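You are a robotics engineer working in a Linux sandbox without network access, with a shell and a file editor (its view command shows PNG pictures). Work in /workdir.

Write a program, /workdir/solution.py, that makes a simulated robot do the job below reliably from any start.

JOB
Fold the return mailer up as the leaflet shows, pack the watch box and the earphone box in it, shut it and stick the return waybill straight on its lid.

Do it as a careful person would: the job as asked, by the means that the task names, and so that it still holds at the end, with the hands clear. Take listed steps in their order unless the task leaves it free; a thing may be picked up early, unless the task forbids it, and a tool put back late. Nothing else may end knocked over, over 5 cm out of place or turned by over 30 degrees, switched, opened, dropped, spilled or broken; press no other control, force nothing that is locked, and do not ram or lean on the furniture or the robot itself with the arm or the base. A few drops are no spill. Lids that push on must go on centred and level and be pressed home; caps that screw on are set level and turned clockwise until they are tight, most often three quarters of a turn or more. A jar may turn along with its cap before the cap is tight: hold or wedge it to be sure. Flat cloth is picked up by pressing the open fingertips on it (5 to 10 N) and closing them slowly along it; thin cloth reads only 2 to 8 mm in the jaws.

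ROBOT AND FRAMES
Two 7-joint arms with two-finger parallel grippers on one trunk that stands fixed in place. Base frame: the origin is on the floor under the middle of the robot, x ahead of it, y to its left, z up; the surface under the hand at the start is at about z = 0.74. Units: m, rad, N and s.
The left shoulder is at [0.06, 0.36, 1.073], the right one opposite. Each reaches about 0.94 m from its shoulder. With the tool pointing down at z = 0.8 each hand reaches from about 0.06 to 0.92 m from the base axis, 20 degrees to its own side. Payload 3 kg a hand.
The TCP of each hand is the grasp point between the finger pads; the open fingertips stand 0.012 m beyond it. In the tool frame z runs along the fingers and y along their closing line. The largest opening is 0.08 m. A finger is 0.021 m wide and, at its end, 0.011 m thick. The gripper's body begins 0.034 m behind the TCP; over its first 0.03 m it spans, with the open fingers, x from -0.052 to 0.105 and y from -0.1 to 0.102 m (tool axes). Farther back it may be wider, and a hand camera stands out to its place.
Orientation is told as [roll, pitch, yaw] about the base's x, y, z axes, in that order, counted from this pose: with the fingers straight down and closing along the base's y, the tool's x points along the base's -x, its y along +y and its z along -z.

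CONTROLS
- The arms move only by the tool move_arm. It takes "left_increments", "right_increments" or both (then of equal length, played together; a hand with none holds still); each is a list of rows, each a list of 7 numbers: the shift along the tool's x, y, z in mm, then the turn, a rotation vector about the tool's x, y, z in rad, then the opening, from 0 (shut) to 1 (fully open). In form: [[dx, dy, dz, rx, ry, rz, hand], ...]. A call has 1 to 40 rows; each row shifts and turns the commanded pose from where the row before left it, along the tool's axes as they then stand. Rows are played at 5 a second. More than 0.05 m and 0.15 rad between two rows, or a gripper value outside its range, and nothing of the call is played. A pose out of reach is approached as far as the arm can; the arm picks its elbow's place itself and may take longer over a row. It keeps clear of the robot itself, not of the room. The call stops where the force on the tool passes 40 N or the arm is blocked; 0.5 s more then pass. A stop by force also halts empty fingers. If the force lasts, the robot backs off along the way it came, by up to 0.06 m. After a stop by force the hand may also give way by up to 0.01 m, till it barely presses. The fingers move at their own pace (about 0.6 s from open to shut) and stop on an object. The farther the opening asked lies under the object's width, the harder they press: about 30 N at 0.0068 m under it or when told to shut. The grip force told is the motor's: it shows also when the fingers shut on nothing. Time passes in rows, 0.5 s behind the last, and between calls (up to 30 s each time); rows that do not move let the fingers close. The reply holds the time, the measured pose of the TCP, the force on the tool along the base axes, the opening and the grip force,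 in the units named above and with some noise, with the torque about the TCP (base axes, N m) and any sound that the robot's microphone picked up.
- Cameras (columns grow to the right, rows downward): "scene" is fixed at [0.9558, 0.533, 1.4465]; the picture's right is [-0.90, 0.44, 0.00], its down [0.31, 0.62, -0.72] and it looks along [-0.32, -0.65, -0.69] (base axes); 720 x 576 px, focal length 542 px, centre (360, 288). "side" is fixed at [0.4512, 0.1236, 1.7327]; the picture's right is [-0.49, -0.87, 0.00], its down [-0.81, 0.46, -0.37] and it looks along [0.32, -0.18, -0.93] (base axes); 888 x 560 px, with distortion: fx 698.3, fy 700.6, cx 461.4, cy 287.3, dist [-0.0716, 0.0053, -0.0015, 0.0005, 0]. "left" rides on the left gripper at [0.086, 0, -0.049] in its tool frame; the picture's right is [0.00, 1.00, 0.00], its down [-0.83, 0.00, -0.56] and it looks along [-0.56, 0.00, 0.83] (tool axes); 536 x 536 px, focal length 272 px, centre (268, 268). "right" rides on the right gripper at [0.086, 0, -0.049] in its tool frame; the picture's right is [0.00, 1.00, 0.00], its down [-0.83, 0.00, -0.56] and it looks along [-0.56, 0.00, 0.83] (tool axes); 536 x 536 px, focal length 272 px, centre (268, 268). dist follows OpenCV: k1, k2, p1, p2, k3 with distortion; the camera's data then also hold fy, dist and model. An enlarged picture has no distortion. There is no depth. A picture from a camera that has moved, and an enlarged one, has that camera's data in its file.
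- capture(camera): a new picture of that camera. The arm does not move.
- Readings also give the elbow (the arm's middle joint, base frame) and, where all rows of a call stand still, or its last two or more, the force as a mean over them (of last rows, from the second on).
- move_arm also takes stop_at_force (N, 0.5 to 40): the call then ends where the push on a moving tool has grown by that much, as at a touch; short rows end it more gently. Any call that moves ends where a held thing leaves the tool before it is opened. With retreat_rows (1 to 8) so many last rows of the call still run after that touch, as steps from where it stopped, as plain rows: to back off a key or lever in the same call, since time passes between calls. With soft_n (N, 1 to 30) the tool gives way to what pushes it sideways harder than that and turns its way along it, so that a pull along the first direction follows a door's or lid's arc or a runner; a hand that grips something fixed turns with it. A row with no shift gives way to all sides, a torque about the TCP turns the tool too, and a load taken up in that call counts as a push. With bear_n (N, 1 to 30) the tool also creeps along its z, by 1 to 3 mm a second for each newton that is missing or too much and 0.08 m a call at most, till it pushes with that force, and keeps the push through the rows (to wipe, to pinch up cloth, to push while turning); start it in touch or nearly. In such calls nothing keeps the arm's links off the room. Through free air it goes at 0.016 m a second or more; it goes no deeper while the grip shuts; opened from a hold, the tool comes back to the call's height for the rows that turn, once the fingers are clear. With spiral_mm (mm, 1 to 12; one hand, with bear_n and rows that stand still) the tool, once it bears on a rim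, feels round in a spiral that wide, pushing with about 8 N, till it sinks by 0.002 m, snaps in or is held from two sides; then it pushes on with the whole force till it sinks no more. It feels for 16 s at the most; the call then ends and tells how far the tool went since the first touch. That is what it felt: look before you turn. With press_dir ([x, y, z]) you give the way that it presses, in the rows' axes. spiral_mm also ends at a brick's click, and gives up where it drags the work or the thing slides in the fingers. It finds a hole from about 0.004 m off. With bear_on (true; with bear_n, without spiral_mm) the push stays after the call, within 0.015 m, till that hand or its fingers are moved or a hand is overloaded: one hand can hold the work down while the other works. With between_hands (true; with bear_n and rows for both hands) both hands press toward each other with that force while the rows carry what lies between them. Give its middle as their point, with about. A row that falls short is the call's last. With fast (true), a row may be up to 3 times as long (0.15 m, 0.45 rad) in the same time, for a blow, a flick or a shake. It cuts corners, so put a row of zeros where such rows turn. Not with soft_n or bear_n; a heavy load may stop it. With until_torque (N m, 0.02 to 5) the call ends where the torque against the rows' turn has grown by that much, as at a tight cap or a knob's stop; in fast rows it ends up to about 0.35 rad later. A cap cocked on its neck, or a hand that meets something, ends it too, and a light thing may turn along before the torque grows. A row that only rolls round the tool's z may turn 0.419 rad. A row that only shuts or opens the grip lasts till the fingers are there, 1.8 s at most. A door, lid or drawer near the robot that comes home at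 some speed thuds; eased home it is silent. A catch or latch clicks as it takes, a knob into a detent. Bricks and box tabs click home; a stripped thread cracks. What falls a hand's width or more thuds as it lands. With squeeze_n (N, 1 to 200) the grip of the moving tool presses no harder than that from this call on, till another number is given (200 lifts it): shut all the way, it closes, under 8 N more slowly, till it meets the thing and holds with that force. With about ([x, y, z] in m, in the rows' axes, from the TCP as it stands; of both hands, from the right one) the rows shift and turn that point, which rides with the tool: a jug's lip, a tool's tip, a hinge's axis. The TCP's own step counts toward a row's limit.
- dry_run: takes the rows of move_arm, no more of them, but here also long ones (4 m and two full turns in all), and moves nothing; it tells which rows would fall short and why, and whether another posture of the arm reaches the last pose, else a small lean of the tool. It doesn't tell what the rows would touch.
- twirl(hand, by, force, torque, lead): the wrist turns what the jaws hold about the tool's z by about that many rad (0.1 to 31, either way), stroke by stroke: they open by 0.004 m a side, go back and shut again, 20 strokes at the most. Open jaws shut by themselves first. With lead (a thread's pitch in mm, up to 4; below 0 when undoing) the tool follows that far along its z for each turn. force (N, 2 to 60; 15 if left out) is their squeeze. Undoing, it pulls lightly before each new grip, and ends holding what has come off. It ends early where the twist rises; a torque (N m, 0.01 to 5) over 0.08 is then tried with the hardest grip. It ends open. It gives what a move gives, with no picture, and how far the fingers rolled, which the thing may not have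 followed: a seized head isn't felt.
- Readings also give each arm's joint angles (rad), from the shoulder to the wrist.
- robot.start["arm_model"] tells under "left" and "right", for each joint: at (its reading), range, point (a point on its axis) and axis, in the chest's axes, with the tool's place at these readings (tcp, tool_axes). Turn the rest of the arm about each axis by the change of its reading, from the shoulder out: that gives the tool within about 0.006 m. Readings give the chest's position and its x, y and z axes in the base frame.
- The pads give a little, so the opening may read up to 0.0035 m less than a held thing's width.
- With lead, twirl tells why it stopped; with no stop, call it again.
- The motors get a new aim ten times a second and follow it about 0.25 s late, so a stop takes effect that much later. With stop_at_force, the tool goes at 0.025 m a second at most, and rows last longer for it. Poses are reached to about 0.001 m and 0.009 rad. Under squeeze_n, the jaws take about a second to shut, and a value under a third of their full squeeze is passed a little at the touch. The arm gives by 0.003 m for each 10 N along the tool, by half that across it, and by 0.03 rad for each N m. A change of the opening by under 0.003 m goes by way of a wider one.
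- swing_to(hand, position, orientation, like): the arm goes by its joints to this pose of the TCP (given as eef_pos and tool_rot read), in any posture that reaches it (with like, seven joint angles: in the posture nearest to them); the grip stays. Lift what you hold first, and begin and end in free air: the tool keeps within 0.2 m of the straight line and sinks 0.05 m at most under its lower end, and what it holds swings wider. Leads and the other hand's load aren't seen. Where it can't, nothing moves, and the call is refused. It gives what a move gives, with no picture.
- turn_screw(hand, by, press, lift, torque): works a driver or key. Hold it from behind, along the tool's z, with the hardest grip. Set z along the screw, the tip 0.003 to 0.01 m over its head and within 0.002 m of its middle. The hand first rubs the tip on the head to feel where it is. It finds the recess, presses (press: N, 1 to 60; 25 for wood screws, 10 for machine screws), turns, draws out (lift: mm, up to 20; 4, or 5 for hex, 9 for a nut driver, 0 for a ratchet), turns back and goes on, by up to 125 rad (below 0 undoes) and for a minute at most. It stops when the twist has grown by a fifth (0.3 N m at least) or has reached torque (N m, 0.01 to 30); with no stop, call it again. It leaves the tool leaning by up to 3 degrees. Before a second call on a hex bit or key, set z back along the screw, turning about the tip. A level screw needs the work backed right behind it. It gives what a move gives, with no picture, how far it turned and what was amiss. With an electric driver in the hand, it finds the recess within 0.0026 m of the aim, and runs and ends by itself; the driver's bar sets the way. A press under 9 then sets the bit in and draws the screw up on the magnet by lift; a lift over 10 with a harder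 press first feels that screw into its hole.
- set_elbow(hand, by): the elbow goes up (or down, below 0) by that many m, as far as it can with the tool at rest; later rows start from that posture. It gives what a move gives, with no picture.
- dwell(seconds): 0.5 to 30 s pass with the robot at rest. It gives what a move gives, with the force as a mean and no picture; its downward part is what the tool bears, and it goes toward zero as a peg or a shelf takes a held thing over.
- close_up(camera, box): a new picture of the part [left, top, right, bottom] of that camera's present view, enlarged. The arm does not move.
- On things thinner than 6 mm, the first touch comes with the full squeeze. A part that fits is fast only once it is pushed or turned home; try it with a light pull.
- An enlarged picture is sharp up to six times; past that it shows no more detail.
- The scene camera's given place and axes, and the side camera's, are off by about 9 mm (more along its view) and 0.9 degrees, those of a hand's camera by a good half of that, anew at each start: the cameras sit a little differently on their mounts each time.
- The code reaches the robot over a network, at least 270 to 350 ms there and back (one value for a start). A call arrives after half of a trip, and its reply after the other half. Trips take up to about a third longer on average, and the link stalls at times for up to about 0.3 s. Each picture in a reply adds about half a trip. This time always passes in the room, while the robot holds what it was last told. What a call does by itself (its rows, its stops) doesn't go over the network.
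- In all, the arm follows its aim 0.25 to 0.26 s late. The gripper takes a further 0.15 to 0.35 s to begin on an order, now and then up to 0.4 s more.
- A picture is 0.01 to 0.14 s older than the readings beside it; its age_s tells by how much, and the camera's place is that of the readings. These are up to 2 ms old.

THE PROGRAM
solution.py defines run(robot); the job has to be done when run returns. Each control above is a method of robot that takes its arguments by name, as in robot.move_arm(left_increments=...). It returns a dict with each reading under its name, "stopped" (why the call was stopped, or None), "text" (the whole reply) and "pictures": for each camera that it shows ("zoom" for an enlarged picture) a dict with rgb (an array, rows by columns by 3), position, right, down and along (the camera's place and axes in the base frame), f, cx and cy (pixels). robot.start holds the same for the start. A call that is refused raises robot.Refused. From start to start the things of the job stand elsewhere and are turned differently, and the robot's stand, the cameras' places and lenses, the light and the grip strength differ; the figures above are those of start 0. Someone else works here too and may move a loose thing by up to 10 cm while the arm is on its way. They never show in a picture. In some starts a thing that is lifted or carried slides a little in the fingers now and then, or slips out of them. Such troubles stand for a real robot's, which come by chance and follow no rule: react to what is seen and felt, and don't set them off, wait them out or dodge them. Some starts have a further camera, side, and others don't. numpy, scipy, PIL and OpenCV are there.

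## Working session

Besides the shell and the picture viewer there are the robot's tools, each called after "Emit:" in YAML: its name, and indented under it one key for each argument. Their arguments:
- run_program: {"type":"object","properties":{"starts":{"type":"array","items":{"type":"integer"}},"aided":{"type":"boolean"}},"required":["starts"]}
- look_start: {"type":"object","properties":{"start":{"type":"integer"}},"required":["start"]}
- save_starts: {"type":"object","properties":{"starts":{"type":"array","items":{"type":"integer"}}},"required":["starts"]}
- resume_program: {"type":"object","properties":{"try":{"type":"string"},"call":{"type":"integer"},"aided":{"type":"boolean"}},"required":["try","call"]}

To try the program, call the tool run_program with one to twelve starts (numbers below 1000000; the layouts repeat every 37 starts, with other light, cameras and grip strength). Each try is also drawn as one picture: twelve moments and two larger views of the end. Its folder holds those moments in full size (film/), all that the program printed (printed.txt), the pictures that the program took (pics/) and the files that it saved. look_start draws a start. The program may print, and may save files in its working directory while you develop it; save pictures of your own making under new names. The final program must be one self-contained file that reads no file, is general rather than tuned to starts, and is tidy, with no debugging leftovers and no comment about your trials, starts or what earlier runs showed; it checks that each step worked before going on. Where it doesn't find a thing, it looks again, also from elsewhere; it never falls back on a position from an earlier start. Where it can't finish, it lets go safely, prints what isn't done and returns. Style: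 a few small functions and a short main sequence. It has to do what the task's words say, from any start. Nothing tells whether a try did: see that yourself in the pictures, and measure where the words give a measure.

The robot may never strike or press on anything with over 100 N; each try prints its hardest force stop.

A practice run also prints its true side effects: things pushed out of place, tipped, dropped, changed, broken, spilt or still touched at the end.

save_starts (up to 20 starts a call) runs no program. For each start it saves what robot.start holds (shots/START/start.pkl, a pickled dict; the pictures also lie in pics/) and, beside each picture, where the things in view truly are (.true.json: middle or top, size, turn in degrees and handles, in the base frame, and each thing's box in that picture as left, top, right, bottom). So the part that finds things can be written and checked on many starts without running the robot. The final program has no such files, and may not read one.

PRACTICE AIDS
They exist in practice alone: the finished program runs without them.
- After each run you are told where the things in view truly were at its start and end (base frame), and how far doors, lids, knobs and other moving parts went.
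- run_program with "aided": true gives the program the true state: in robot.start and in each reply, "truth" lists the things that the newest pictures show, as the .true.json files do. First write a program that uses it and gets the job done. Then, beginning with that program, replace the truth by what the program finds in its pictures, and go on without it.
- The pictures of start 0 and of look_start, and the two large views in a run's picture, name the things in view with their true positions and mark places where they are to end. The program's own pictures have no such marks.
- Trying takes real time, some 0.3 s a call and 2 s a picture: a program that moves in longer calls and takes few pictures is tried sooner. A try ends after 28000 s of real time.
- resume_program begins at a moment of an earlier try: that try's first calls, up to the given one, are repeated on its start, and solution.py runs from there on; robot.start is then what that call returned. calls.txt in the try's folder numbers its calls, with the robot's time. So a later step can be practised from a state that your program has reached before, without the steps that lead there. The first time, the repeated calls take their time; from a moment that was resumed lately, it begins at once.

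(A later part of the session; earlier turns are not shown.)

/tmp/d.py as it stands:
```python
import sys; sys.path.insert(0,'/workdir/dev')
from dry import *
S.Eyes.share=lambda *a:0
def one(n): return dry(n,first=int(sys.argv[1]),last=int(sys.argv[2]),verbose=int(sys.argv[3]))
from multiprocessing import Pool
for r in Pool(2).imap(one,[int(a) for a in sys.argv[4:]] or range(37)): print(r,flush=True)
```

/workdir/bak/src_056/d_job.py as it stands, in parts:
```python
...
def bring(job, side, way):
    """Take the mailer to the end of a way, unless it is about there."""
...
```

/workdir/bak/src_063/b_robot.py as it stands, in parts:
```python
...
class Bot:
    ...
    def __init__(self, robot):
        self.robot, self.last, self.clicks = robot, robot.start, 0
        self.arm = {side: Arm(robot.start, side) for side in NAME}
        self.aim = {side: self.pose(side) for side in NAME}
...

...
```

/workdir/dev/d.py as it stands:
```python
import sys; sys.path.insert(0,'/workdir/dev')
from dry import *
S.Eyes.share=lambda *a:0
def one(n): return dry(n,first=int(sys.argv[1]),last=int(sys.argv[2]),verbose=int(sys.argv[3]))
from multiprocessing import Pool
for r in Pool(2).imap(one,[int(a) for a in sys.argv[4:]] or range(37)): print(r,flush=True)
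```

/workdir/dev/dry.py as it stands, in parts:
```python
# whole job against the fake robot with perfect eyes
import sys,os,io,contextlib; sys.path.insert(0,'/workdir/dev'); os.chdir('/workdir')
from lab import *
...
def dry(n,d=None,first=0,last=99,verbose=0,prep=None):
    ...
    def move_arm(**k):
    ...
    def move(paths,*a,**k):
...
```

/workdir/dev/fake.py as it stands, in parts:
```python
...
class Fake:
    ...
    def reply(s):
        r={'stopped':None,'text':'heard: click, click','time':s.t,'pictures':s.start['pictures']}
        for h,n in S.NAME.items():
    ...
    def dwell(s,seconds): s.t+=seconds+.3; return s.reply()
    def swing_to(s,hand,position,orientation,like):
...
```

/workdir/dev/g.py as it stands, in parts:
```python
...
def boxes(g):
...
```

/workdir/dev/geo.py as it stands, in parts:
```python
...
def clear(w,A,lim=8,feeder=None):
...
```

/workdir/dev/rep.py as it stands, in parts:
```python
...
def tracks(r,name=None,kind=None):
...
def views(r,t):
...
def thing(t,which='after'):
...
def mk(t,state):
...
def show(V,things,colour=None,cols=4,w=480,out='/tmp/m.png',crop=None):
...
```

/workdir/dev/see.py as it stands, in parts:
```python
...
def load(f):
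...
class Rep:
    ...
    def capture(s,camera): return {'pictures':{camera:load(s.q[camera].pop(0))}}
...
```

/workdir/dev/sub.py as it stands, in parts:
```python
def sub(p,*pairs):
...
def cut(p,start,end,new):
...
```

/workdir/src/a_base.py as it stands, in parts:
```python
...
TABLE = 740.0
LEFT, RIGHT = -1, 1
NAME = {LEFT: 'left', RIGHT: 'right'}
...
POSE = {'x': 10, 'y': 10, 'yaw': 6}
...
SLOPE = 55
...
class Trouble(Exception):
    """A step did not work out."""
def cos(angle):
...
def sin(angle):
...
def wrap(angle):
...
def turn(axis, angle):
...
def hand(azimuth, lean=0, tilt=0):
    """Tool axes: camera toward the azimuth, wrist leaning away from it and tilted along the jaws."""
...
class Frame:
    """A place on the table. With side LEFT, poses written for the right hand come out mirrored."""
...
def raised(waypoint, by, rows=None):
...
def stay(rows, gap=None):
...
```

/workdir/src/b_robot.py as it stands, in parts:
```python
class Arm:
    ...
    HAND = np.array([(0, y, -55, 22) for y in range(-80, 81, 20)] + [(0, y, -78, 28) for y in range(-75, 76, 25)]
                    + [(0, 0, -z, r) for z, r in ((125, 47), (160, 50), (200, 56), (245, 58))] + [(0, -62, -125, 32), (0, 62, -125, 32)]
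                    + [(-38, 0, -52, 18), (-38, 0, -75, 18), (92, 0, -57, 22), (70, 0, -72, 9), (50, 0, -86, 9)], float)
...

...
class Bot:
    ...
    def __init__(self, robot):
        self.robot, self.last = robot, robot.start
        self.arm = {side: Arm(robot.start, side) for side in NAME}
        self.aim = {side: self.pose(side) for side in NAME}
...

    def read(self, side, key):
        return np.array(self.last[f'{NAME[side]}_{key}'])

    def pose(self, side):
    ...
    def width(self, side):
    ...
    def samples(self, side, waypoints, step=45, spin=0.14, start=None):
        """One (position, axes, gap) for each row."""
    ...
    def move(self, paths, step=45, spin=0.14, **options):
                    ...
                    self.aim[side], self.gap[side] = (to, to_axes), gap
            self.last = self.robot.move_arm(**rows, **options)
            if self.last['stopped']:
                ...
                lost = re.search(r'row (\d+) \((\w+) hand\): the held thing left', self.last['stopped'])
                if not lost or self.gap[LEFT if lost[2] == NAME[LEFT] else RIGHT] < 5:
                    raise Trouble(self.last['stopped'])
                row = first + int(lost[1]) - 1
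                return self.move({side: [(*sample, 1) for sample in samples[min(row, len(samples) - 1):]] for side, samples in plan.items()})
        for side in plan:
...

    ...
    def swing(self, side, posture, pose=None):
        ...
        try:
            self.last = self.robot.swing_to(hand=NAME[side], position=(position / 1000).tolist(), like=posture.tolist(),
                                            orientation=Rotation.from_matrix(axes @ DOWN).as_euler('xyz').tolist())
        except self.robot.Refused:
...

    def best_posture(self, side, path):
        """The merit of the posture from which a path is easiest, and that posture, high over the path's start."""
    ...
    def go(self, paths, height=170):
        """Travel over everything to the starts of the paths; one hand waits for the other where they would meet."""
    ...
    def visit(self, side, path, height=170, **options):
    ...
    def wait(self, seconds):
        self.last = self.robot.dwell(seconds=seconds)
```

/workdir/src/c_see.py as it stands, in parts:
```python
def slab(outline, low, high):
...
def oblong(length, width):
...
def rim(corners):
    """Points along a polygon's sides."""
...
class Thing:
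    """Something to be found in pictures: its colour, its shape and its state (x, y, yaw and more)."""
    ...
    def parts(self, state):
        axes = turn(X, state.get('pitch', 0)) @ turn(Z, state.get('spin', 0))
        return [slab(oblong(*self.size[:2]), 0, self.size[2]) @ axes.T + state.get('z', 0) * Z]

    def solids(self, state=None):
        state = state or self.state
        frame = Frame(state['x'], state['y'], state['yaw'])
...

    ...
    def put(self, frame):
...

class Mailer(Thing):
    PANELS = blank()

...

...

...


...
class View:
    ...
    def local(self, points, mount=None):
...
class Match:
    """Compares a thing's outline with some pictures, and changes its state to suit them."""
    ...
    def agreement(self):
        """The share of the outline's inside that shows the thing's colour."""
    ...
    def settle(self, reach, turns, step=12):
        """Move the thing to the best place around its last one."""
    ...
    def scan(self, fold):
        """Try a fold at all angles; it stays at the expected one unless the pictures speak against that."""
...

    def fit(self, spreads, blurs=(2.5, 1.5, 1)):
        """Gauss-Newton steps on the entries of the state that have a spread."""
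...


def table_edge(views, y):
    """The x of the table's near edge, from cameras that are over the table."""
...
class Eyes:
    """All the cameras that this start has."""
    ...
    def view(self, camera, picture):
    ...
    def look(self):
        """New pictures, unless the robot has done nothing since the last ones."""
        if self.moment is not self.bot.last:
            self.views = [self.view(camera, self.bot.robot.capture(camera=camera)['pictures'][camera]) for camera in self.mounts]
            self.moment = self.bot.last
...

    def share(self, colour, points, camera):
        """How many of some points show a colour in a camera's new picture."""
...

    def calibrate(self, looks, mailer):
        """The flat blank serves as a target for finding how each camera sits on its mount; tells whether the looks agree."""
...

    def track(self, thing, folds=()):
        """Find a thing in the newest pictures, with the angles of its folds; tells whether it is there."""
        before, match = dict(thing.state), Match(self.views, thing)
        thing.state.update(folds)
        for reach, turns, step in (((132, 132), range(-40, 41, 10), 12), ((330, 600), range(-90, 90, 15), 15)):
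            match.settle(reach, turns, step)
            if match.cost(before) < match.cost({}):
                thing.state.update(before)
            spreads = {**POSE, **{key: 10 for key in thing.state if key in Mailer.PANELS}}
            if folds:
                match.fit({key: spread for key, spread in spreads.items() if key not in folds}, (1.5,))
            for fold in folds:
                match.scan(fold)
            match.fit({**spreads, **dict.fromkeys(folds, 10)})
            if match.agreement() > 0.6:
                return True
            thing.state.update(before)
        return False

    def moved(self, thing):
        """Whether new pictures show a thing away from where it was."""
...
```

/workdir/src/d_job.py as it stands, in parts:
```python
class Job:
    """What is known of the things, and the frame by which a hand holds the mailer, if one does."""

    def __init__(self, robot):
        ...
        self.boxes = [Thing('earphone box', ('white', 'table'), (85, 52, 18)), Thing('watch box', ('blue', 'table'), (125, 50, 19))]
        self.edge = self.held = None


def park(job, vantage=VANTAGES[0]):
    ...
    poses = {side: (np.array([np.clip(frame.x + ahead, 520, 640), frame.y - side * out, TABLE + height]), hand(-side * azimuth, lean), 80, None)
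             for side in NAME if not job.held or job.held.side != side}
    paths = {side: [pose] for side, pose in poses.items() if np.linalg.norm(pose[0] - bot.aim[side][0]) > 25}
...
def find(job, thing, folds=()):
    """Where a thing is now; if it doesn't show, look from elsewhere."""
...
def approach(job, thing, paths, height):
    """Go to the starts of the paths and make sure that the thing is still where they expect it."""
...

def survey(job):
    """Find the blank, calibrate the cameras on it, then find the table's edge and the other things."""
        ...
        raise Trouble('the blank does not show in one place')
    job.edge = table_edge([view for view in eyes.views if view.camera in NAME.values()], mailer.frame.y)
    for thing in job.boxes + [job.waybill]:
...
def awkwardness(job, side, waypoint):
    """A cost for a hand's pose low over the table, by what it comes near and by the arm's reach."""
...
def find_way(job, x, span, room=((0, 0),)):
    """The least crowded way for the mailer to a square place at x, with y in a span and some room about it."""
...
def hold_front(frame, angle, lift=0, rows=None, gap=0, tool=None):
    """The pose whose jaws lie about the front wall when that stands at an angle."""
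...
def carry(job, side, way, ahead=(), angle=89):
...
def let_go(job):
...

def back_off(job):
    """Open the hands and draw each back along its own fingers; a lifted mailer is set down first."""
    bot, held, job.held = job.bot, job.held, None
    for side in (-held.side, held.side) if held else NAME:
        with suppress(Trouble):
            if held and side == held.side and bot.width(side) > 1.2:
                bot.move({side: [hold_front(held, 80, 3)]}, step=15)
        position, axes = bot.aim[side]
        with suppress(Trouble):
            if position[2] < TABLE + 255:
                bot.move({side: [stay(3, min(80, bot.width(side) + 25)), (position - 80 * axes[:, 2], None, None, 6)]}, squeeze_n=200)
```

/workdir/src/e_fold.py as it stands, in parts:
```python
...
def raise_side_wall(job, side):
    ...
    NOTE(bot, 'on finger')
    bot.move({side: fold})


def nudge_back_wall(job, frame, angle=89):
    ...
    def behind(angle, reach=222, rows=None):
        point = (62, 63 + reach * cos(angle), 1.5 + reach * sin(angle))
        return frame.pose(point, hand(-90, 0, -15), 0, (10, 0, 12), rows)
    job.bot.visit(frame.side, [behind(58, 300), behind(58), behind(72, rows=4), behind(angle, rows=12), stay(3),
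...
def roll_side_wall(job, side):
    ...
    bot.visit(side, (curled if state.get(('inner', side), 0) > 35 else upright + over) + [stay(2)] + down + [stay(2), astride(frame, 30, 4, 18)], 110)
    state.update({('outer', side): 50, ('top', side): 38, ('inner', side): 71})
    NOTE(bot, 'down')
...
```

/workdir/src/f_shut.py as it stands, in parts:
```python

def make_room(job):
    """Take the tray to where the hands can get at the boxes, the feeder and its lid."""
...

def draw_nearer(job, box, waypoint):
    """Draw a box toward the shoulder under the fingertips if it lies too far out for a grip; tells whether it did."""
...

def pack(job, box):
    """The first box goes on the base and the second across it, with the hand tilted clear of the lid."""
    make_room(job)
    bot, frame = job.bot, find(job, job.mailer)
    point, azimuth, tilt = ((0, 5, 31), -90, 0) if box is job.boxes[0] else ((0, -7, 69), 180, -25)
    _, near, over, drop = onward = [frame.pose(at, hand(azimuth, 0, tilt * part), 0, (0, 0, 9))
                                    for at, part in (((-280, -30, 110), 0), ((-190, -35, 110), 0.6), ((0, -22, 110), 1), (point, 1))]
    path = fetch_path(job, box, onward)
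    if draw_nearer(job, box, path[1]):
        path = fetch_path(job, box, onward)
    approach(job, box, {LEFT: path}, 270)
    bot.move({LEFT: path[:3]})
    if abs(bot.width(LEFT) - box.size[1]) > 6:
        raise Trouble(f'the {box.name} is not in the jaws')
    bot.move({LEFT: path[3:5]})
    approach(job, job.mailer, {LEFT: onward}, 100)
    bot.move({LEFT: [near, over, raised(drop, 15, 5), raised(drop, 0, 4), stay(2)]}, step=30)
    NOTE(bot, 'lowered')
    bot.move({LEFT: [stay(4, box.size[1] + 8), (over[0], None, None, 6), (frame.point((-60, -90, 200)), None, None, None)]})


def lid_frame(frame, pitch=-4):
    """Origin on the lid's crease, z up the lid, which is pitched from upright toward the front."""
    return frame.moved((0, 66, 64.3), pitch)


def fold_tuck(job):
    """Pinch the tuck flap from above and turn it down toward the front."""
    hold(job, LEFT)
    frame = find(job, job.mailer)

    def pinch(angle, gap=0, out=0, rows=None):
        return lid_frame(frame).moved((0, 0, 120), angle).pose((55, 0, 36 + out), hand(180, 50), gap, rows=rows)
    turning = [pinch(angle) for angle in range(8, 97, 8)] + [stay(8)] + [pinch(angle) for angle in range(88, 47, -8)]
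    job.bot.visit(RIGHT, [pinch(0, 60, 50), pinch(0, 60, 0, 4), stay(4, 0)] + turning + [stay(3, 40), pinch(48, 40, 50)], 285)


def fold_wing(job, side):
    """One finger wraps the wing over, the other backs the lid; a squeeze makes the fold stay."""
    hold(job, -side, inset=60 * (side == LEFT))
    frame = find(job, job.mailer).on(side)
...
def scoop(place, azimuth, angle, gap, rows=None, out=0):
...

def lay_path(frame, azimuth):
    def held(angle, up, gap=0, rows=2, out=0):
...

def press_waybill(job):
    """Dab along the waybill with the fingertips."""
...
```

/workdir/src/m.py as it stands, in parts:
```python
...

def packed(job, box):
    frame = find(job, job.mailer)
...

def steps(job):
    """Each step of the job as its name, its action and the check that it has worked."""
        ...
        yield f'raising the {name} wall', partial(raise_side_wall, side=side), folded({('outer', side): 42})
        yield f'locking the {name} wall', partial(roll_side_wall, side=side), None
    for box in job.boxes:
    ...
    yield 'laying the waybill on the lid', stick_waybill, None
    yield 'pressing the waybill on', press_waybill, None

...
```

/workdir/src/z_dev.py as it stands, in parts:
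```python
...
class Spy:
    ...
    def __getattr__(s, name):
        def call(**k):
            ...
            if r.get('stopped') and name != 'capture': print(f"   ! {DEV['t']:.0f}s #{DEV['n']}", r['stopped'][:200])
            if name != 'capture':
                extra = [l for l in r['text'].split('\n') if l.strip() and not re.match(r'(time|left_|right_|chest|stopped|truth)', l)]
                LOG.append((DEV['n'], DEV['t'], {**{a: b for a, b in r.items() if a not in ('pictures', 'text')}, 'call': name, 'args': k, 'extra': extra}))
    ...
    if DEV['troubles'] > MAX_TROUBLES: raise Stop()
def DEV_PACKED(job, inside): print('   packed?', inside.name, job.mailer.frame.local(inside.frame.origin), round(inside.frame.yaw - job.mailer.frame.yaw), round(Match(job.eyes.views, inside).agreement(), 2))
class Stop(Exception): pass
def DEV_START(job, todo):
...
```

View /tmp/m.png

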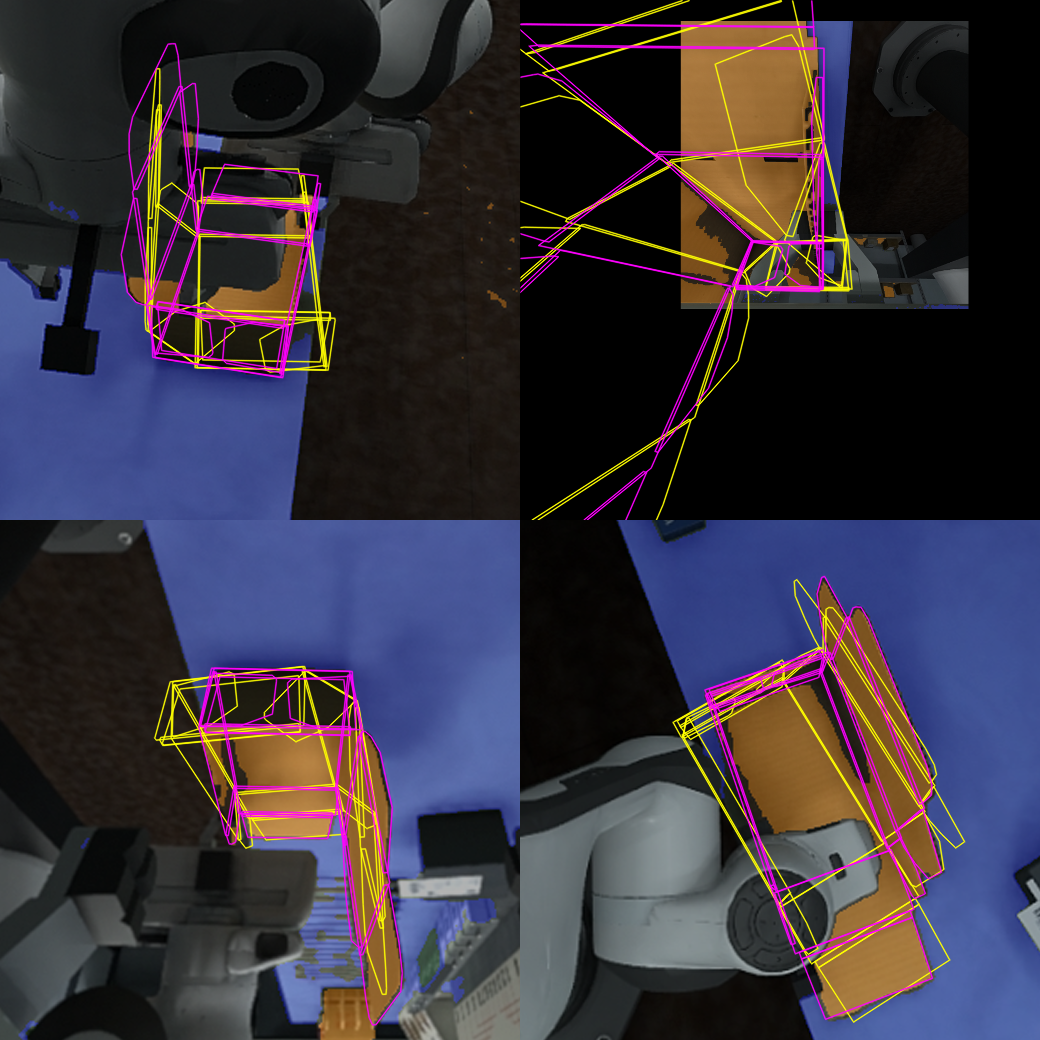

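```bash
cd /workdir; cp -r src bak/src_066; cat dev/sub.py; cat dev/dry.py; cat > /tmp/e1.py <<'E'
import sys; sys.path.insert(0,'/workdir/dev')
from sub import *
sub('b_robot.py',
"""        self.robot, self.last = robot, robot.start
""","""        self.robot, self.last, self.clicks = robot, robot.start, 0
""",
"""    def read(self, side, key):
""",'''    def call(self, control, **arguments):
        """Use one of the robot's controls, and count the clicks that it has heard."""
        reply = getattr(self.robot, control)(**arguments)
        self.clicks += reply['text'].count('click')
        return reply

    def read(self, side, key):
''',
"self.robot.move_arm(**rows, **options)","self.call('move_arm', **rows, **options)",
"if not lost or self.gap[LEFT if lost[2] == NAME[LEFT] else RIGHT] < 5:","if not lost or self.gap[LEFT if lost[2] == NAME[LEFT] else RIGHT] < 5 and 'squeeze_n' not in options:",
"""                return self.move({side: [(*sample, 1) for sample in samples[min(row, len(samples) - 1):]] for side, samples in plan.items()})""",
"""                rest = {side: [(*sample, 1) for sample in samples[min(row, len(samples) - 1):]] for side, samples in plan.items()}
                return self.move(rest, **options)""",
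"""self.robot.swing_to(hand=NAME[side], position=(position / 1000).tolist(), like=posture.tolist(),
                                            orientation""","""self.call('swing_to', hand=NAME[side], position=(position / 1000).tolist(), like=posture.tolist(),
                                  orientation""",
"self.robot.dwell(seconds=seconds)","self.call('dwell', seconds=seconds)",
"(0, -62, -125, 32), (0, 62, -125, 32)","(0, -62, -125, 42), (0, 62, -125, 42)")
sub('c_see.py',
"self.bot.robot.capture(camera=camera)","self.bot.call('capture', camera=camera)",
"""        axes = turn(X, state.get('pitch', 0)) @ turn(Z, state.get('spin', 0))
        return [slab(oblong(*self.size[:2]), 0, self.size[2]) @ axes.T + state.get('z', 0) * Z]
""","""        solid = slab(oblong(*self.size[:2]), 0, self.size[2]) @ turn(Z, state.get('spin', 0)).T + (state.get('across', 0), state.get('along', 0), 0)
        return [solid @ turn(X, state.get('pitch', 0)).T + state.get('z', 0) * Z]
""")
cut('c_see.py','    def share(self','    def calibrate(self','''    def near(self):
        """New pictures of the hands' cameras alone."""
        return [view for view in self.look() if view.camera in NAME.values()]

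''')
cut('c_see.py','    def track(self','    def moved(self, thing)','''    def track(self, thing, folds=()):
        """Find a thing in the newest pictures, with the angles of its folds; tells whether it is there."""
        before, place, match = dict(thing.state), thing.frame, Match(self.views, thing)
        thing.state.update(folds)
        expected, best = dict(thing.state), match.refine(folds)
        for search in (((132, 132), range(-40, 41, 10), 12), ((330, 600), range(-90, 90, 15), 15)):
            thing.state.update(expected)
            match.settle(*search)
            if shift(place, thing.frame) > 6:
                best = min(best, match.refine(folds), key=match.cost)
            thing.state.update(best)
            if match.agreement() > 0.6:
                return True
        thing.state = before
        return False

''')
sub('c_see.py','''    def fit(self, spreads''','''    def refine(self, folds):
        """Fit the place and all known folds; the given folds are new, and may be far from what is expected."""
        spreads = {**POSE, **{key: 10 for key in self.thing.state if key in Mailer.PANELS}}
        self.fit({key: spread for key, spread in spreads.items() if key not in folds}, (2.5, 1.5) if folds else (3,))
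        for fold in folds:
            self.scan(fold)
        self.fit(spreads)
        return dict(self.thing.state)

    def fit(self, spreads''')
sub('d_job.py',
'''    """What is known of the things, and the frame by which a hand holds the mailer, if one does."""''',
'''    """What is known of the things, the frame by which a hand holds the mailer, and the way to put back what a hand carries."""''',
"        self.edge = self.held = None\n","        self.edge, self.held, self.load = None, None, {}\n",
"for side in NAME if not job.held or job.held.side != side}","for side in NAME if side not in job.load and not (job.held and job.held.side == side)}",
"table_edge([view for view in eyes.views if view.camera in NAME.values()], mailer.frame.y)","table_edge(eyes.near(), mailer.frame.y)",
'''def survey(job):''','''def bring(job, side, plan, height):
    """Take a load to the start of a path that is planned on the mailer, and follow the mailer if it gets moved."""
    for _ in range(3):
        path = plan(find(job, job.mailer))
        job.bot.go({side: path}, height)
        if not job.eyes.moved(job.mailer):
            return path
    raise Trouble('the mailer does not stay in place')


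def survey(job):''')
s=open('/workdir/src/d_job.py').read(); s=s[:s.index('def back_off')]+'''def back_off(job):
    """Put down what the hands carry, open them, and draw each back along its fingers and away from the other."""
    bot, held, job.held = job.bot, job.held, None
    for side in (-held.side, held.side) if held else NAME:
        with suppress(Trouble):
            if held and side == held.side and bot.width(side) > 1.2:
                bot.move({side: [hold_front(held, 80, 3)]}, step=15)
            if side in job.load:
                bot.visit(side, job.load.pop(side), 110)
        position, axes = bot.aim[side]
        back = position - 80 * axes[:, 2]
        with suppress(Trouble):
            if position[2] < TABLE + 255:
                path = [stay(3, min(80, bot.width(side) + 25)), (back, None, None, 6), (back + (0, -50 * side, 20), None, None, 3)]
                bot.move({side: path}, squeeze_n=200)
'''
open('/workdir/src/d_job.py','w').write(s)
sub('e_fold.py',
"""        return frame.pose(point, hand(-90, 0, -15), 0, (10, 0, 12), rows)""","""        return frame.pose(point, hand(-90, -15 * (reach > 250), -15), 0, (10, 0, 12), rows)""",
"""    bot.move({side: fold})
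""","""    bot.move({side: fold})
    bot.clicks = 0
""")
s=open('/workdir/src/e_fold.py').read(); s=s[:s.index("    state.update({('outer', side): 50")]+'''    state.update({('outer', side): 50, ('top', side): 46, ('inner', side): 60})
    NOTE(bot, 'down')
    seat_tabs(bot, frame)


def astride(frame, z, rows, gap=0, x=0, y=0):
    return frame.pose((100 + x, y - 4, z), hand(-90), gap, rows=rows)


def seat_tabs(bot, frame):
    """Squeeze the double wall flat. Then, with the fingers light on it, rub the palm on it till its tabs click into the base."""
    at = partial(astride, frame)
    crease, press = [at(30, 4), stay(9)], [stay(6, 0), at(12, 8), stay(4)]
    rub = [at(10, 3, 0, *shift) for shift in ((1.5, 0), (-1.5, 0), (0, 3), (0, -3), (0, 0))] + [stay(4)]
    ease = [at(30, 4), stay(4, 14)]
    for squeeze, path in ((30, crease), (6, press), (6, rub), (6, ease + press), (6, rub), (30, crease), (9, ease + press), (9, rub)):
        if not bot.clicks:
            bot.move({frame.side: path}, squeeze_n=squeeze)
            NOTE(bot, f'pressed {squeeze} {frame.local(bot.pose(frame.side)[0])[2] - 12:.1f} grip {bot.read(frame.side, "gripper_force")}')
    bot.move({frame.side: [at(26, 3), stay(4, 30), at(30, 3, 30), at(80, None, 30), at(125, None, 30, 80), stay(5)]}, squeeze_n=200)


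def locked(job, side):
    if job.bot.clicks:
        folds = {'outer': 90, 'top': 79, 'inner': 101, 'front ear': 90, 'back ear': 90}
        job.mailer.state.update({(fold, side): angle for fold, angle in folds.items()}, back=84)
    return job.bot.clicks > 0
'''
open('/workdir/src/e_fold.py','w').write(s)
cut('f_shut.py','def make_room','def draw_nearer','''def make_room(job, box):
    """Take the tray to where the hands can get at its lid, and where the left arm passes that on its way to a box."""
    x, shoulder = max(505, job.edge + 55), job.bot.arm[LEFT].points[1]
    lane = np.interp(x + 95, (shoulder[0], box.frame.x), (shoulder[1], box.frame.y))
    carry(job, LEFT, find_way(job, x, (-150, np.clip(lane - 270, -135, 40 - 4.5 * (x - 505))), rim(oblong(380, 300))))
    let_go(job)


def drop_path(frame, layer):
    """The first box goes on the base and the second across it, with the hand tilted clear of the lid."""
    point, azimuth, tilt = (((0, 5, 31), -90, 0), ((0, -7, 69), 180, -25))[layer]
    *onward, drop = [frame.pose(at, hand(azimuth, 0, tilt * part), 0, (0, 0, 9))
                     for at, part in (((-280, -5, 65), 0), ((-190, -35, 110), 0.6), ((0, -22, 110), 1), (point, 1))]
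    return onward + [raised(drop, 15, 5), raised(drop, 0, 4), stay(2)]


def fetch_path(job, box):
    """Down on a box with the left hand, up and out beside the tray; the hand faces the way that suits it better."""
    def path(azimuth):
        around = place.pose((0, 0, 7), hand(azimuth), 80, rows=6)
        x, y, _ = job.mailer.frame.local(around[0])
        lifted = [(position, around[1], 0, 6) for position in (around[0] + 50 * Z, job.mailer.frame.point((min(x, -280), y, 70)))]
        return [raised(around, 70), around, stay(4, 0)] + lifted + drop_path(job.mailer.frame, job.boxes.index(box))
    place = find(job, box)
    return min(map(path, (0, 180)), key=lambda path: awkwardness(job, LEFT, path[1]) / 100 - job.bot.best_posture(LEFT, path)[0])


''')
cut('f_shut.py','def pack(job','def lid_frame','''def pack(job, box):
    """Fetch a box with the left hand and set it in the tray."""
    if packed(job, box):
        return
    make_room(job, box)
    bot, path = job.bot, fetch_path(job, box)
    if draw_nearer(job, box, path[1]):
        path = fetch_path(job, box)
    approach(job, box, {LEFT: path}, 270)
    bot.move({LEFT: path[:3]})
    if abs(bot.width(LEFT) - box.size[1]) > 6:
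        raise Trouble(f'the {box.name} is not in the jaws')
    job.load[LEFT] = [path[3], (path[1][0] + 2 * Z, None, 0, 6), stay(4, 80)]
    bot.move({LEFT: path[3:5]})
    path = bring(job, LEFT, partial(drop_path, layer=job.boxes.index(box)), 70)
    bot.move({LEFT: path}, step=30)
    NOTE(bot, 'lowered')
    job.load.clear()
    bot.move({LEFT: [stay(4, box.size[1] + 8), (path[2][0], None, None, 6), (job.mailer.frame.point((-60, -90, 200)), None, None, None)]})


def seen_at(job, thing, frame, turns):
    """A copy of a thing where the hands' cameras show it against the card near a frame, or None."""
    copy = Thing(thing.name, (thing.colour[0], 'card', 'table'), thing.size, z=frame.origin[2] - TABLE)
    copy.put(frame)
    match = Match(job.eyes.near(), copy)
    match.settle((60, 60), turns, 6)
    DEV_PACKED(job, copy)
    return copy if match.agreement() > 0.5 else None


def packed(job, box):
    frame = find(job, job.mailer)
    inside = seen_at(job, box, frame.moved((0, 0, 3 + 18 * job.boxes.index(box))), range(-90, 90, 15))
    if inside and (abs(frame.local(inside.solids()[0])[:, :2]) < (105, 70)).all():
        box.state = inside.state
    return 'z' in box.state


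''')
cut('f_shut.py','def lay_path','def press_waybill','''def lay_path(frame, azimuth, amend=(np.zeros(3), np.eye(3))):
    """The amendment is a shift and a turn of the tool that make up for how the waybill sits in the jaws."""
    def held(angle, up, gap=0, rows=2, out=0):
        shift = (0, 77.5 - 4 * (1 - angle / (SLOPE + 6)) - 71 * cos(angle), 66 + 71 * sin(angle) + up)
        position, axes, _, _ = scoop(frame.moved(shift), azimuth, SLOPE, gap, out=out)
        return position + axes @ amend[0], axes @ amend[1], gap, rows
    down = [held(SLOPE + 6, 45), held(SLOPE + 6, 0, rows=6)] + [held(angle, 1) for angle in np.linspace(SLOPE, 0, 8)]
    return down + [stay(3), held(0, 1, 24, 5), held(0, 4, 24, 3, 8), held(0, 5, 24, 8, 35), held(0, 80, 24, 5, 45)]


def inspect_waybill(job, azimuth):
    """Show the held waybill's face to the other hand's camera; gives the amendment for its lay path."""
    bot, frame = job.bot, job.mailer.frame
    place = Frame(frame.x + 30, frame.y - 20, -20, z=TABLE + 165)
    bot.go({RIGHT: [scoop(place, azimuth, SLOPE, 0)]}, 190)
    centre = place.moved((0, -11, -18), -SLOPE - 3)
    label = Thing('waybill', ('white', 'card', 'table'), job.waybill.size, z=centre.origin[2] - TABLE, pitch=centre.pitch)
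    label.put(centre)
    match = Match([view for view in job.eyes.look() if view.camera == NAME[LEFT]], label)
    match.fit({'across': 10, 'along': 10, 'spin': 8, 'pitch': 1.5}, (4, 2.5, 1.5, 1))
    DEV_HELD(job, label, centre, match)
    if match.agreement() < 0.5:
        raise Trouble('the waybill is not in the jaws')
    (position, axes), back = bot.aim[RIGHT], turn(centre.axes[:, 2], -label.state['spin'])
    amended = centre.origin + back @ (position - centre.point((label.state['across'], label.state['along'], 0)))
    return (amended - position) @ axes, axes.T @ back @ axes


def stick_waybill(job):
    """Pinch the waybill's jutting end, peel it off and lay it on the lid, far end first."""
    bot, frame, label = job.bot, find(job, job.mailer), find(job, job.waybill)
    azimuth = max((0, 180), key=lambda way: min(bot.best_posture(RIGHT, path)[0] for path in (peel_path(label, way), lay_path(frame, way))))
    peel = peel_path(label, azimuth)
    approach(job, job.waybill, {RIGHT: peel}, 150)
    bot.move({RIGHT: peel[:-2]})
    NOTE(bot, 'pinched'); LAB(job, label)
    job.load[RIGHT] = peel[:-3:-1] + [peel[-4]] + peel[-5::-1]
    bot.move({RIGHT: peel[-2:]})
    lay = bring(job, RIGHT, partial(lay_path, azimuth=azimuth, amend=inspect_waybill(job, azimuth)), 190)
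    LAB(job, job.mailer.frame)
    job.load.clear()
    bot.move({RIGHT: lay})
    NOTE(bot, 'laid'); LAB(job, job.mailer.frame)


def stuck(job):
    """Whether the waybill lies straight on the lid."""
    lid = find(job, job.mailer).moved((0, 0, 66))
    label = seen_at(job, job.waybill, lid, range(-30, 31, 10))
    return bool(label) and abs(wrap(label.frame.yaw - lid.yaw)) < 8 and (abs(lid.local(label.solids()[0])[:, :2]) < (95, 68)).all()


''')
cut('m.py','def packed','def steps','')
sub('m.py',"partial(roll_side_wall, side=side), None","partial(roll_side_wall, side=side), partial(locked, side=side)",
"press_waybill, None","press_waybill, stuck")
sub('z_dev.py',"""            if name != 'capture':
                extra""","""            if name == 'capture' and re.search('click|thud', r['text']): print(f"   > {DEV['t']:.0f}s #{DEV['n']} capture", re.search('.*(click|thud).*', r['text'])[0])
            if name != 'capture':
                extra""",
"round(Match(job.eyes.views, inside).agreement(), 2))","""round(Match(job.eyes.near(), inside).agreement(), 2), 'err', miss(inside))
def DEV_HELD(job, label, centre, match):
    t = TRUTH.get('return waybill'); record(job.eyes, label, dict(label.state), (), 'held', tcp=job.bot.pose(RIGHT))
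    print('   held', {k: round(v, 1) for k, v in label.state.items()}, round(match.agreement(), 2), *([centre.local(np.array(t['centre']) * 1000), wrap(t['yaw'] - centre.yaw), t['tilt']] if t else []))""")
E
python3 /tmp/e1.py; ./mk cheat=1 troubles=5
```

```text
def sub(p,*pairs):
    p='/workdir/src/'+p; s=open(p).read()
    for a,b in zip(pairs[::2],pairs[1::2]):
        assert s.count(a)==1,(p,a,s.count(a)); s=s.replace(a,b)
    open(p,'w').write(s)
def cut(p,start,end,new):
    p='/workdir/src/'+p; s=open(p).read(); a=s.index(start); b=s.index(end,a) if end else len(s)
    open(p,'w').write(s[:a]+new+s[b:])
# whole job against the fake robot with perfect eyes
import sys,os,io,contextlib; sys.path.insert(0,'/workdir/dev'); os.chdir('/workdir')
from lab import *
D=pickle.load(open('/workdir/dev/layouts.pkl','rb'))
def put(t,p): t.state.update(x=float(p[0]),y=float(p[1]),yaw=float(p[2]))
def track(eyes,thing,folds=()): thing.state.update(folds); return True
S.Eyes.track=track; S.Eyes.moved=lambda e,t:False; S.Eyes.look=lambda e:[]; S.Eyes.__init__=lambda e,b:e.__dict__.update(views=[],mounts={},tables={})
S.LAB=lambda *a:0; S.Eyes.share=lambda *a:0
def boxdist(t,P,h):
    L=t.frame.local(P[:,:3]); b=np.c_[abs(L[:,:2])-np.array(t.size[:2])/2,L[:,2]-h]
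    return np.linalg.norm(b.clip(0),axis=1)+b.max(1).clip(None,0)-P[:,3]
BALL0=BALL+['corner']*4
def dry(n,d=None,first=0,last=99,verbose=0,prep=None):
    d=d or D[n]; R=Fake(n,verbose); job=S.Job(R); job.edge=round((d['es'][3]-35)/50)*50+35
    for t,k in zip([job.mailer,job.waybill]+job.boxes,('mailer','label','ear','watch')): put(t,d[k])
    F=Thing('feeder',0,(120,118,75)); F.put(job.waybill.frame.moved((0,32,0))); out=[]; hits={}; places=[]
    mv=R.move_arm
    def move_arm(**k):
        n0=len(R.log); r=mv(**k); return r
    step=[0]; _b=S.Arm.balls
    def check(name):
        for poses,wh in R.log:
            pass
    S.park(job,VANTAGES[1]); S.park(job); prep and prep(job)
    R.hook=[]
    def move(paths,*a,**k):
        mv0(paths,*a,**k)
        if 'draw_nearer' in where() and 'approach' not in where():
            b=min(job.boxes,key=lambda b:np.linalg.norm(b.frame.origin-paths[-1][2][0])); d=paths[-1][-1][0]-paths[-1][2][0]; b.state['x']+=d[0]; b.state['y']+=d[1]; places.append(f'drag{d[:2].round()}')
    mv0=job.bot.move; job.bot.move=move
    fw=S.find_way
    def find_way(job,*a):
        w=fw(job,*a); P=np.vstack([p.point(job.mailer.outline()) for p in w[1:]])
        g=[t.distance(P) for t in [F]+[b for b in job.boxes if not b.state.get('z')]]
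        places.append(f'({w[-1].x:.0f},{w[-1].y:.0f})'+(str(np.round(g).astype(int).tolist()) if min(g)<4 else '')); return w
    S.find_way=find_way
    for i,(name,action,chk) in enumerate(S.steps(job)):
        if i<max(first,1) or i>last: continue
        R.balls=[]
        try:
            action(job)
            if 'packing' in name: b=job.boxes['watch' in name]; b.put(job.mailer.frame); b.state['z']=3; S.find(job,job.mailer)
            elif chk: chk(job)
        except Trouble as e: out.append(f'{name}: {e} {where(e)} {LASTR[0]}'); break
        P=np.vstack(R.balls); h=[]; BALL=BALL0
        if 'waybill' not in name and (x:=boxdist(F,P,75)).min()<8: h.append(f'feeder {x.min():.0f} {BALL[x.argmin()%len(BALL)]}')
        for b in job.boxes:
            if not b.state.get('z') and (x:=boxdist(b,P,19)).min()<2: h.append(f'{b.name} {x.min():.0f} {BALL[x.argmin()%len(BALL)]} {P[x.argmin()].round()}')
        x=(job.edge+485+(P[:,2]-740).clip(0)*.35-P[:,0])*.94-P[:,3]
        if x.min()<8: h.append(f'leaflet {x.min():.0f} {BALL[x.argmin()%len(BALL)]}')
        if h: out.append(f'{name}: '+', '.join(h))
    S.find_way=fw
    return f'{n} E{job.edge} {R.t:.0f}s {np.round(R.worst,2).tolist()} {R.wat if R.worst[0]<.06 else ''} {R.wcl if R.worst[1]<18 else ''} '+' '.join(p for i,p in enumerate(places) if i==0 or p!=places[i-1])+''.join('\n     '+o for o in out)
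if __name__=='__main__':
    from multiprocessing import Pool
    ns=[int(a) for a in sys.argv[1:]] or range(37)
    for r in Pool(2).imap(dry,ns): print(r,flush=True)
```

```bash
cd /workdir; cat > /tmp/e2.py <<'E'
import sys; sys.path.insert(0,'/workdir/dev')
from sub import *
cut('c_see.py',"        solid = slab(oblong(*self.size[:2]), 0","\n    def solids(self","        return [slab(oblong(*self.size[:2]), 0, self.size[2]) + state.get('z', 0) * Z]\n")
sub('c_see.py','class Mailer(Thing):','''class Pinched(Thing):
    """A sheet in the jaws. Its state is its place in a frame that lies between the fingers."""

    def __init__(self, sheet, jaws, **state):
        super().__init__(sheet.name, (sheet.colour[0], 'card', 'table'), sheet.size, **state)
        self.jaws = jaws

    def solids(self, state=None):
        return [self.jaws.point(solid - TABLE * Z) for solid in super().solids(state)]


class Mailer(Thing):''')
cut('f_shut.py','def inspect_waybill','def stick_waybill','''def inspect_waybill(job):
    """Show the held waybill to the other hand's camera; gives the amendment for its lay path."""
    bot, axes = job.bot, turn(X, 30) @ hand(180)
    x, y, z = bot.aim[LEFT][0] - (35, 220, 70)
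    bot.go({RIGHT: [(np.array([x, y, z]), axes, 0, None)]}, 200)
    label = Pinched(job.waybill, Frame(x, y, 0, z=z, pitch=-60), x=51 * sin(50), y=51 * cos(50) - 2, yaw=-50)
    meant, match = label.frame, Match([view for view in job.eyes.look() if view.camera == NAME[LEFT]], label)
    match.fit(POSE, (4, 2.5, 1.5, 1))
    DEV_HELD(job, label, match)
    if match.agreement() < 0.5:
        if Match(job.eyes.views, job.waybill).agreement() > 0.6:
            job.load.clear()
            raise Trouble('the waybill has stayed on the feeder')
        label.put(meant)
    tool, back = label.jaws.axes.T @ axes, meant.axes @ label.frame.axes.T
    return (meant.origin - back @ label.frame.origin) @ tool, tool.T @ back @ tool


''')
sub('f_shut.py','inspect_waybill(job, azimuth)','inspect_waybill(job)')
cut('z_dev.py','def DEV_HELD','class Stop','''def DEV_HELD(job, label, match):
    t = TRUTH.get('return waybill'); record(job.eyes, label, dict(label.state), (), 'held', tcp=job.bot.pose(RIGHT))
    print('   held', np.array([label.state[k] for k in POSE]) - (39.1, 30.8, -50), round(match.agreement(), 2), *(['true', label.jaws.local(np.array(t['centre']) * 1000) - (39.1, 30.8, 0), t['yaw'], t['tilt']] if t else []))
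''')
s=open('/workdir/dev/dry.py').read()
s=s.replace("S.LAB=lambda *a:0; S.Eyes.share=lambda *a:0","""S.LAB=S.DEV_HELD=lambda *a:0; S.packed=lambda *a,**k:False; S.stuck=lambda j:True
class M_:
    def __init__(s,*a): pass
    def fit(s,*a): pass
    def agreement(s): return 1
S.Match=M_; _locked=S.locked
def locked(job,side): job.bot.clicks=1; return _locked(job,side)
S.locked=locked""")
open('/workdir/dev/dry.py','w').write(s)
s=open('/workdir/dev/fake.py').read().replace("'heard: click, click'","''"); open('/workdir/dev/fake.py','w').write(s)
E
python3 /tmp/e2.py; ./mk cheat=1 troubles=5; cat > dev/t2.py <<'E'
from rep import *
S.DEV_PACKED=lambda *a:0
class J: pass
for r in ('066_start21','066_start2'):
  for t in tracks(r,None):
    if t['kind']=='track' and t['name']=='mailer' and t['n']>355 and (t['n']<445 or t['n']>555):
        V=views(r,t); j=J(); j.eyes=J(); j.eyes.near=lambda:[v for v in V if v.camera in('left','right')]; F=mk(t,t['after']).frame; out=[]
        for name,key,col,size,z in (('e','earphone box','white',(85,52,18),3),('w','watch box','blue',(125,50,19),21),('l','return waybill','white',(60,102,0),66)):
            if (name=='l')!=(t['n']>555): continue
            c=S.seen_at(j,S.Thing(name,(col,),size),F.moved((0,0,z)),range(-90,90,15) if name!='l' else range(-30,31,10)); T=t['truth'][key]
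            out.append(f"{name} true {F.local(np.array(T['centre'])*1000).round()} {wrap(T['yaw']-F.yaw):.0f} seen "+(f"{F.local(c.frame.origin).round()[:2]} {wrap(c.frame.yaw-F.yaw):.0f} {S.Match(j.eyes.near(),c).agreement():.2f}" if c else '-'))
        print(r,t['n'],' | '.join(out))
E
(python3 dev/t2.py &  python3 dev/d.py 0 99 0 21 9 20; wait)
```

```text
066_start21 369 e true [-100.  292.    9.] -59 seen - | w true [-214.  -34.    9.] -180 seen -
066_start21 369 e true [-100.  292.    9.] -59 seen - | w true [-214.  -34.    9.] -180 seen -
066_start21 386 e true [-223.  323.    9.] -58 seen - | w true [-334.   -5.    9.] -179 seen -
066_start21 417 e true [-1.  5. 12.] -90 seen [-7.  7.] -88 0.68 | w true [-334.   -5.    9.] -179 seen -
066_start21 417 e true [-1.  5. 12.] -90 seen [-8.  7.] -89 0.68 | w true [-334.   -5.    9.] -179 seen -
066_start21 417 e true [-1.  5. 12.] -90 seen [-8.  7.] -89 0.68 | w true [-334.   -5.    9.] -179 seen -
066_start21 441 e true [-0.  5. 12.] -90 seen [-4.  6.] -91 0.53 | w true [ 1. -2. 30.] -180 seen [-9. -2.] -0 0.77
066_start21 441 e true [-0.  5. 12.] -90 seen [-5.  6.] -90 0.53 | w true [ 1. -2. 30.] -180 seen [-9. -2.] -0 0.77
066_start21 562 l true [-2. -3. 64.] 1 seen [-2. -2.] 1 0.91
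066_start2 364 e true [-198.   91.    9.] -65 seen - | w true [-218. -132.    9.] 99 seen -
066_start2 364 e true [-196.   91.    9.] -65 seen - | w true [-216. -132.    9.] 99 seen -
066_start2 389 e true [-321.  103.    9.] -65 seen - | w true [-340. -120.    9.] 99 seen -
066_start2 408 e true [-0.  5. 12.] -90 seen - | w true [-340. -120.    9.] 99 seen -
066_start2 408 e true [-0.  5. 12.] -90 seen - | w true [-340. -120.    9.] 99 seen -
066_start2 408 e true [-0.  5. 12.] -90 seen - | w true [-340. -120.    9.] 99 seen -
066_start2 431 e true [-0.  5. 12.] -91 seen - | w true [-368. -122.    9.] 99 seen -
066_start2 568 l true [318. -72.  75.] 23 seen -
21 E435 1005s [0.2, 33.13]   (525,0) (545,140) (505,-90) drag[-31.   5.] (505,20)
9 E435 940s [0.19, 28.7]   (525,-110) (525,-60)[92, 75, -15] (525,-60)[92, 162, -15] (545,0) (505,-140) drag[-61.  25.] (505,-130)
     raising the back wall: watch box -14 finger [480. 142. 753.   8.]
20 E335 92s [0.0, 33.13] ('raise_back_wall:929>carry:826>hold:815>approach:721>call:207', (0.0, 'l4'))  (425,50) (495,50)
     creasing the back wall: the arms cannot make this move raise_back_wall:929>carry:826>hold:815>approach:721>leap:340 [147.7, -35.43, 261.59]
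```

```bash
cd /workdir; cat > dev/t3.py <<'E'
from rep import *
ims=[]
for r,n in (('066_start21',417),('066_start2',408),('066_start21',441)):
    t=[t for t in tracks(r,'mailer') if t['n']==n][0]; V=[v for v in views(r,t) if v.camera in('left','right')]; F=mk(t,t['after']).frame
    b=S.Thing('e',('white' if n<440 else 'blue','card','table'),(85,52,18),z=3); b.put(S.Frame(F.x,F.y,F.yaw+90))
    show(V,[b],b.colour,cols=1,w=300,crop=(130,0)); ims.append(cv2.imread('/tmp/m.png'))
cv2.imwrite('/tmp/m.png',np.hstack(ims))
E
python3 dev/t3.py
```

```text
(no output)
```

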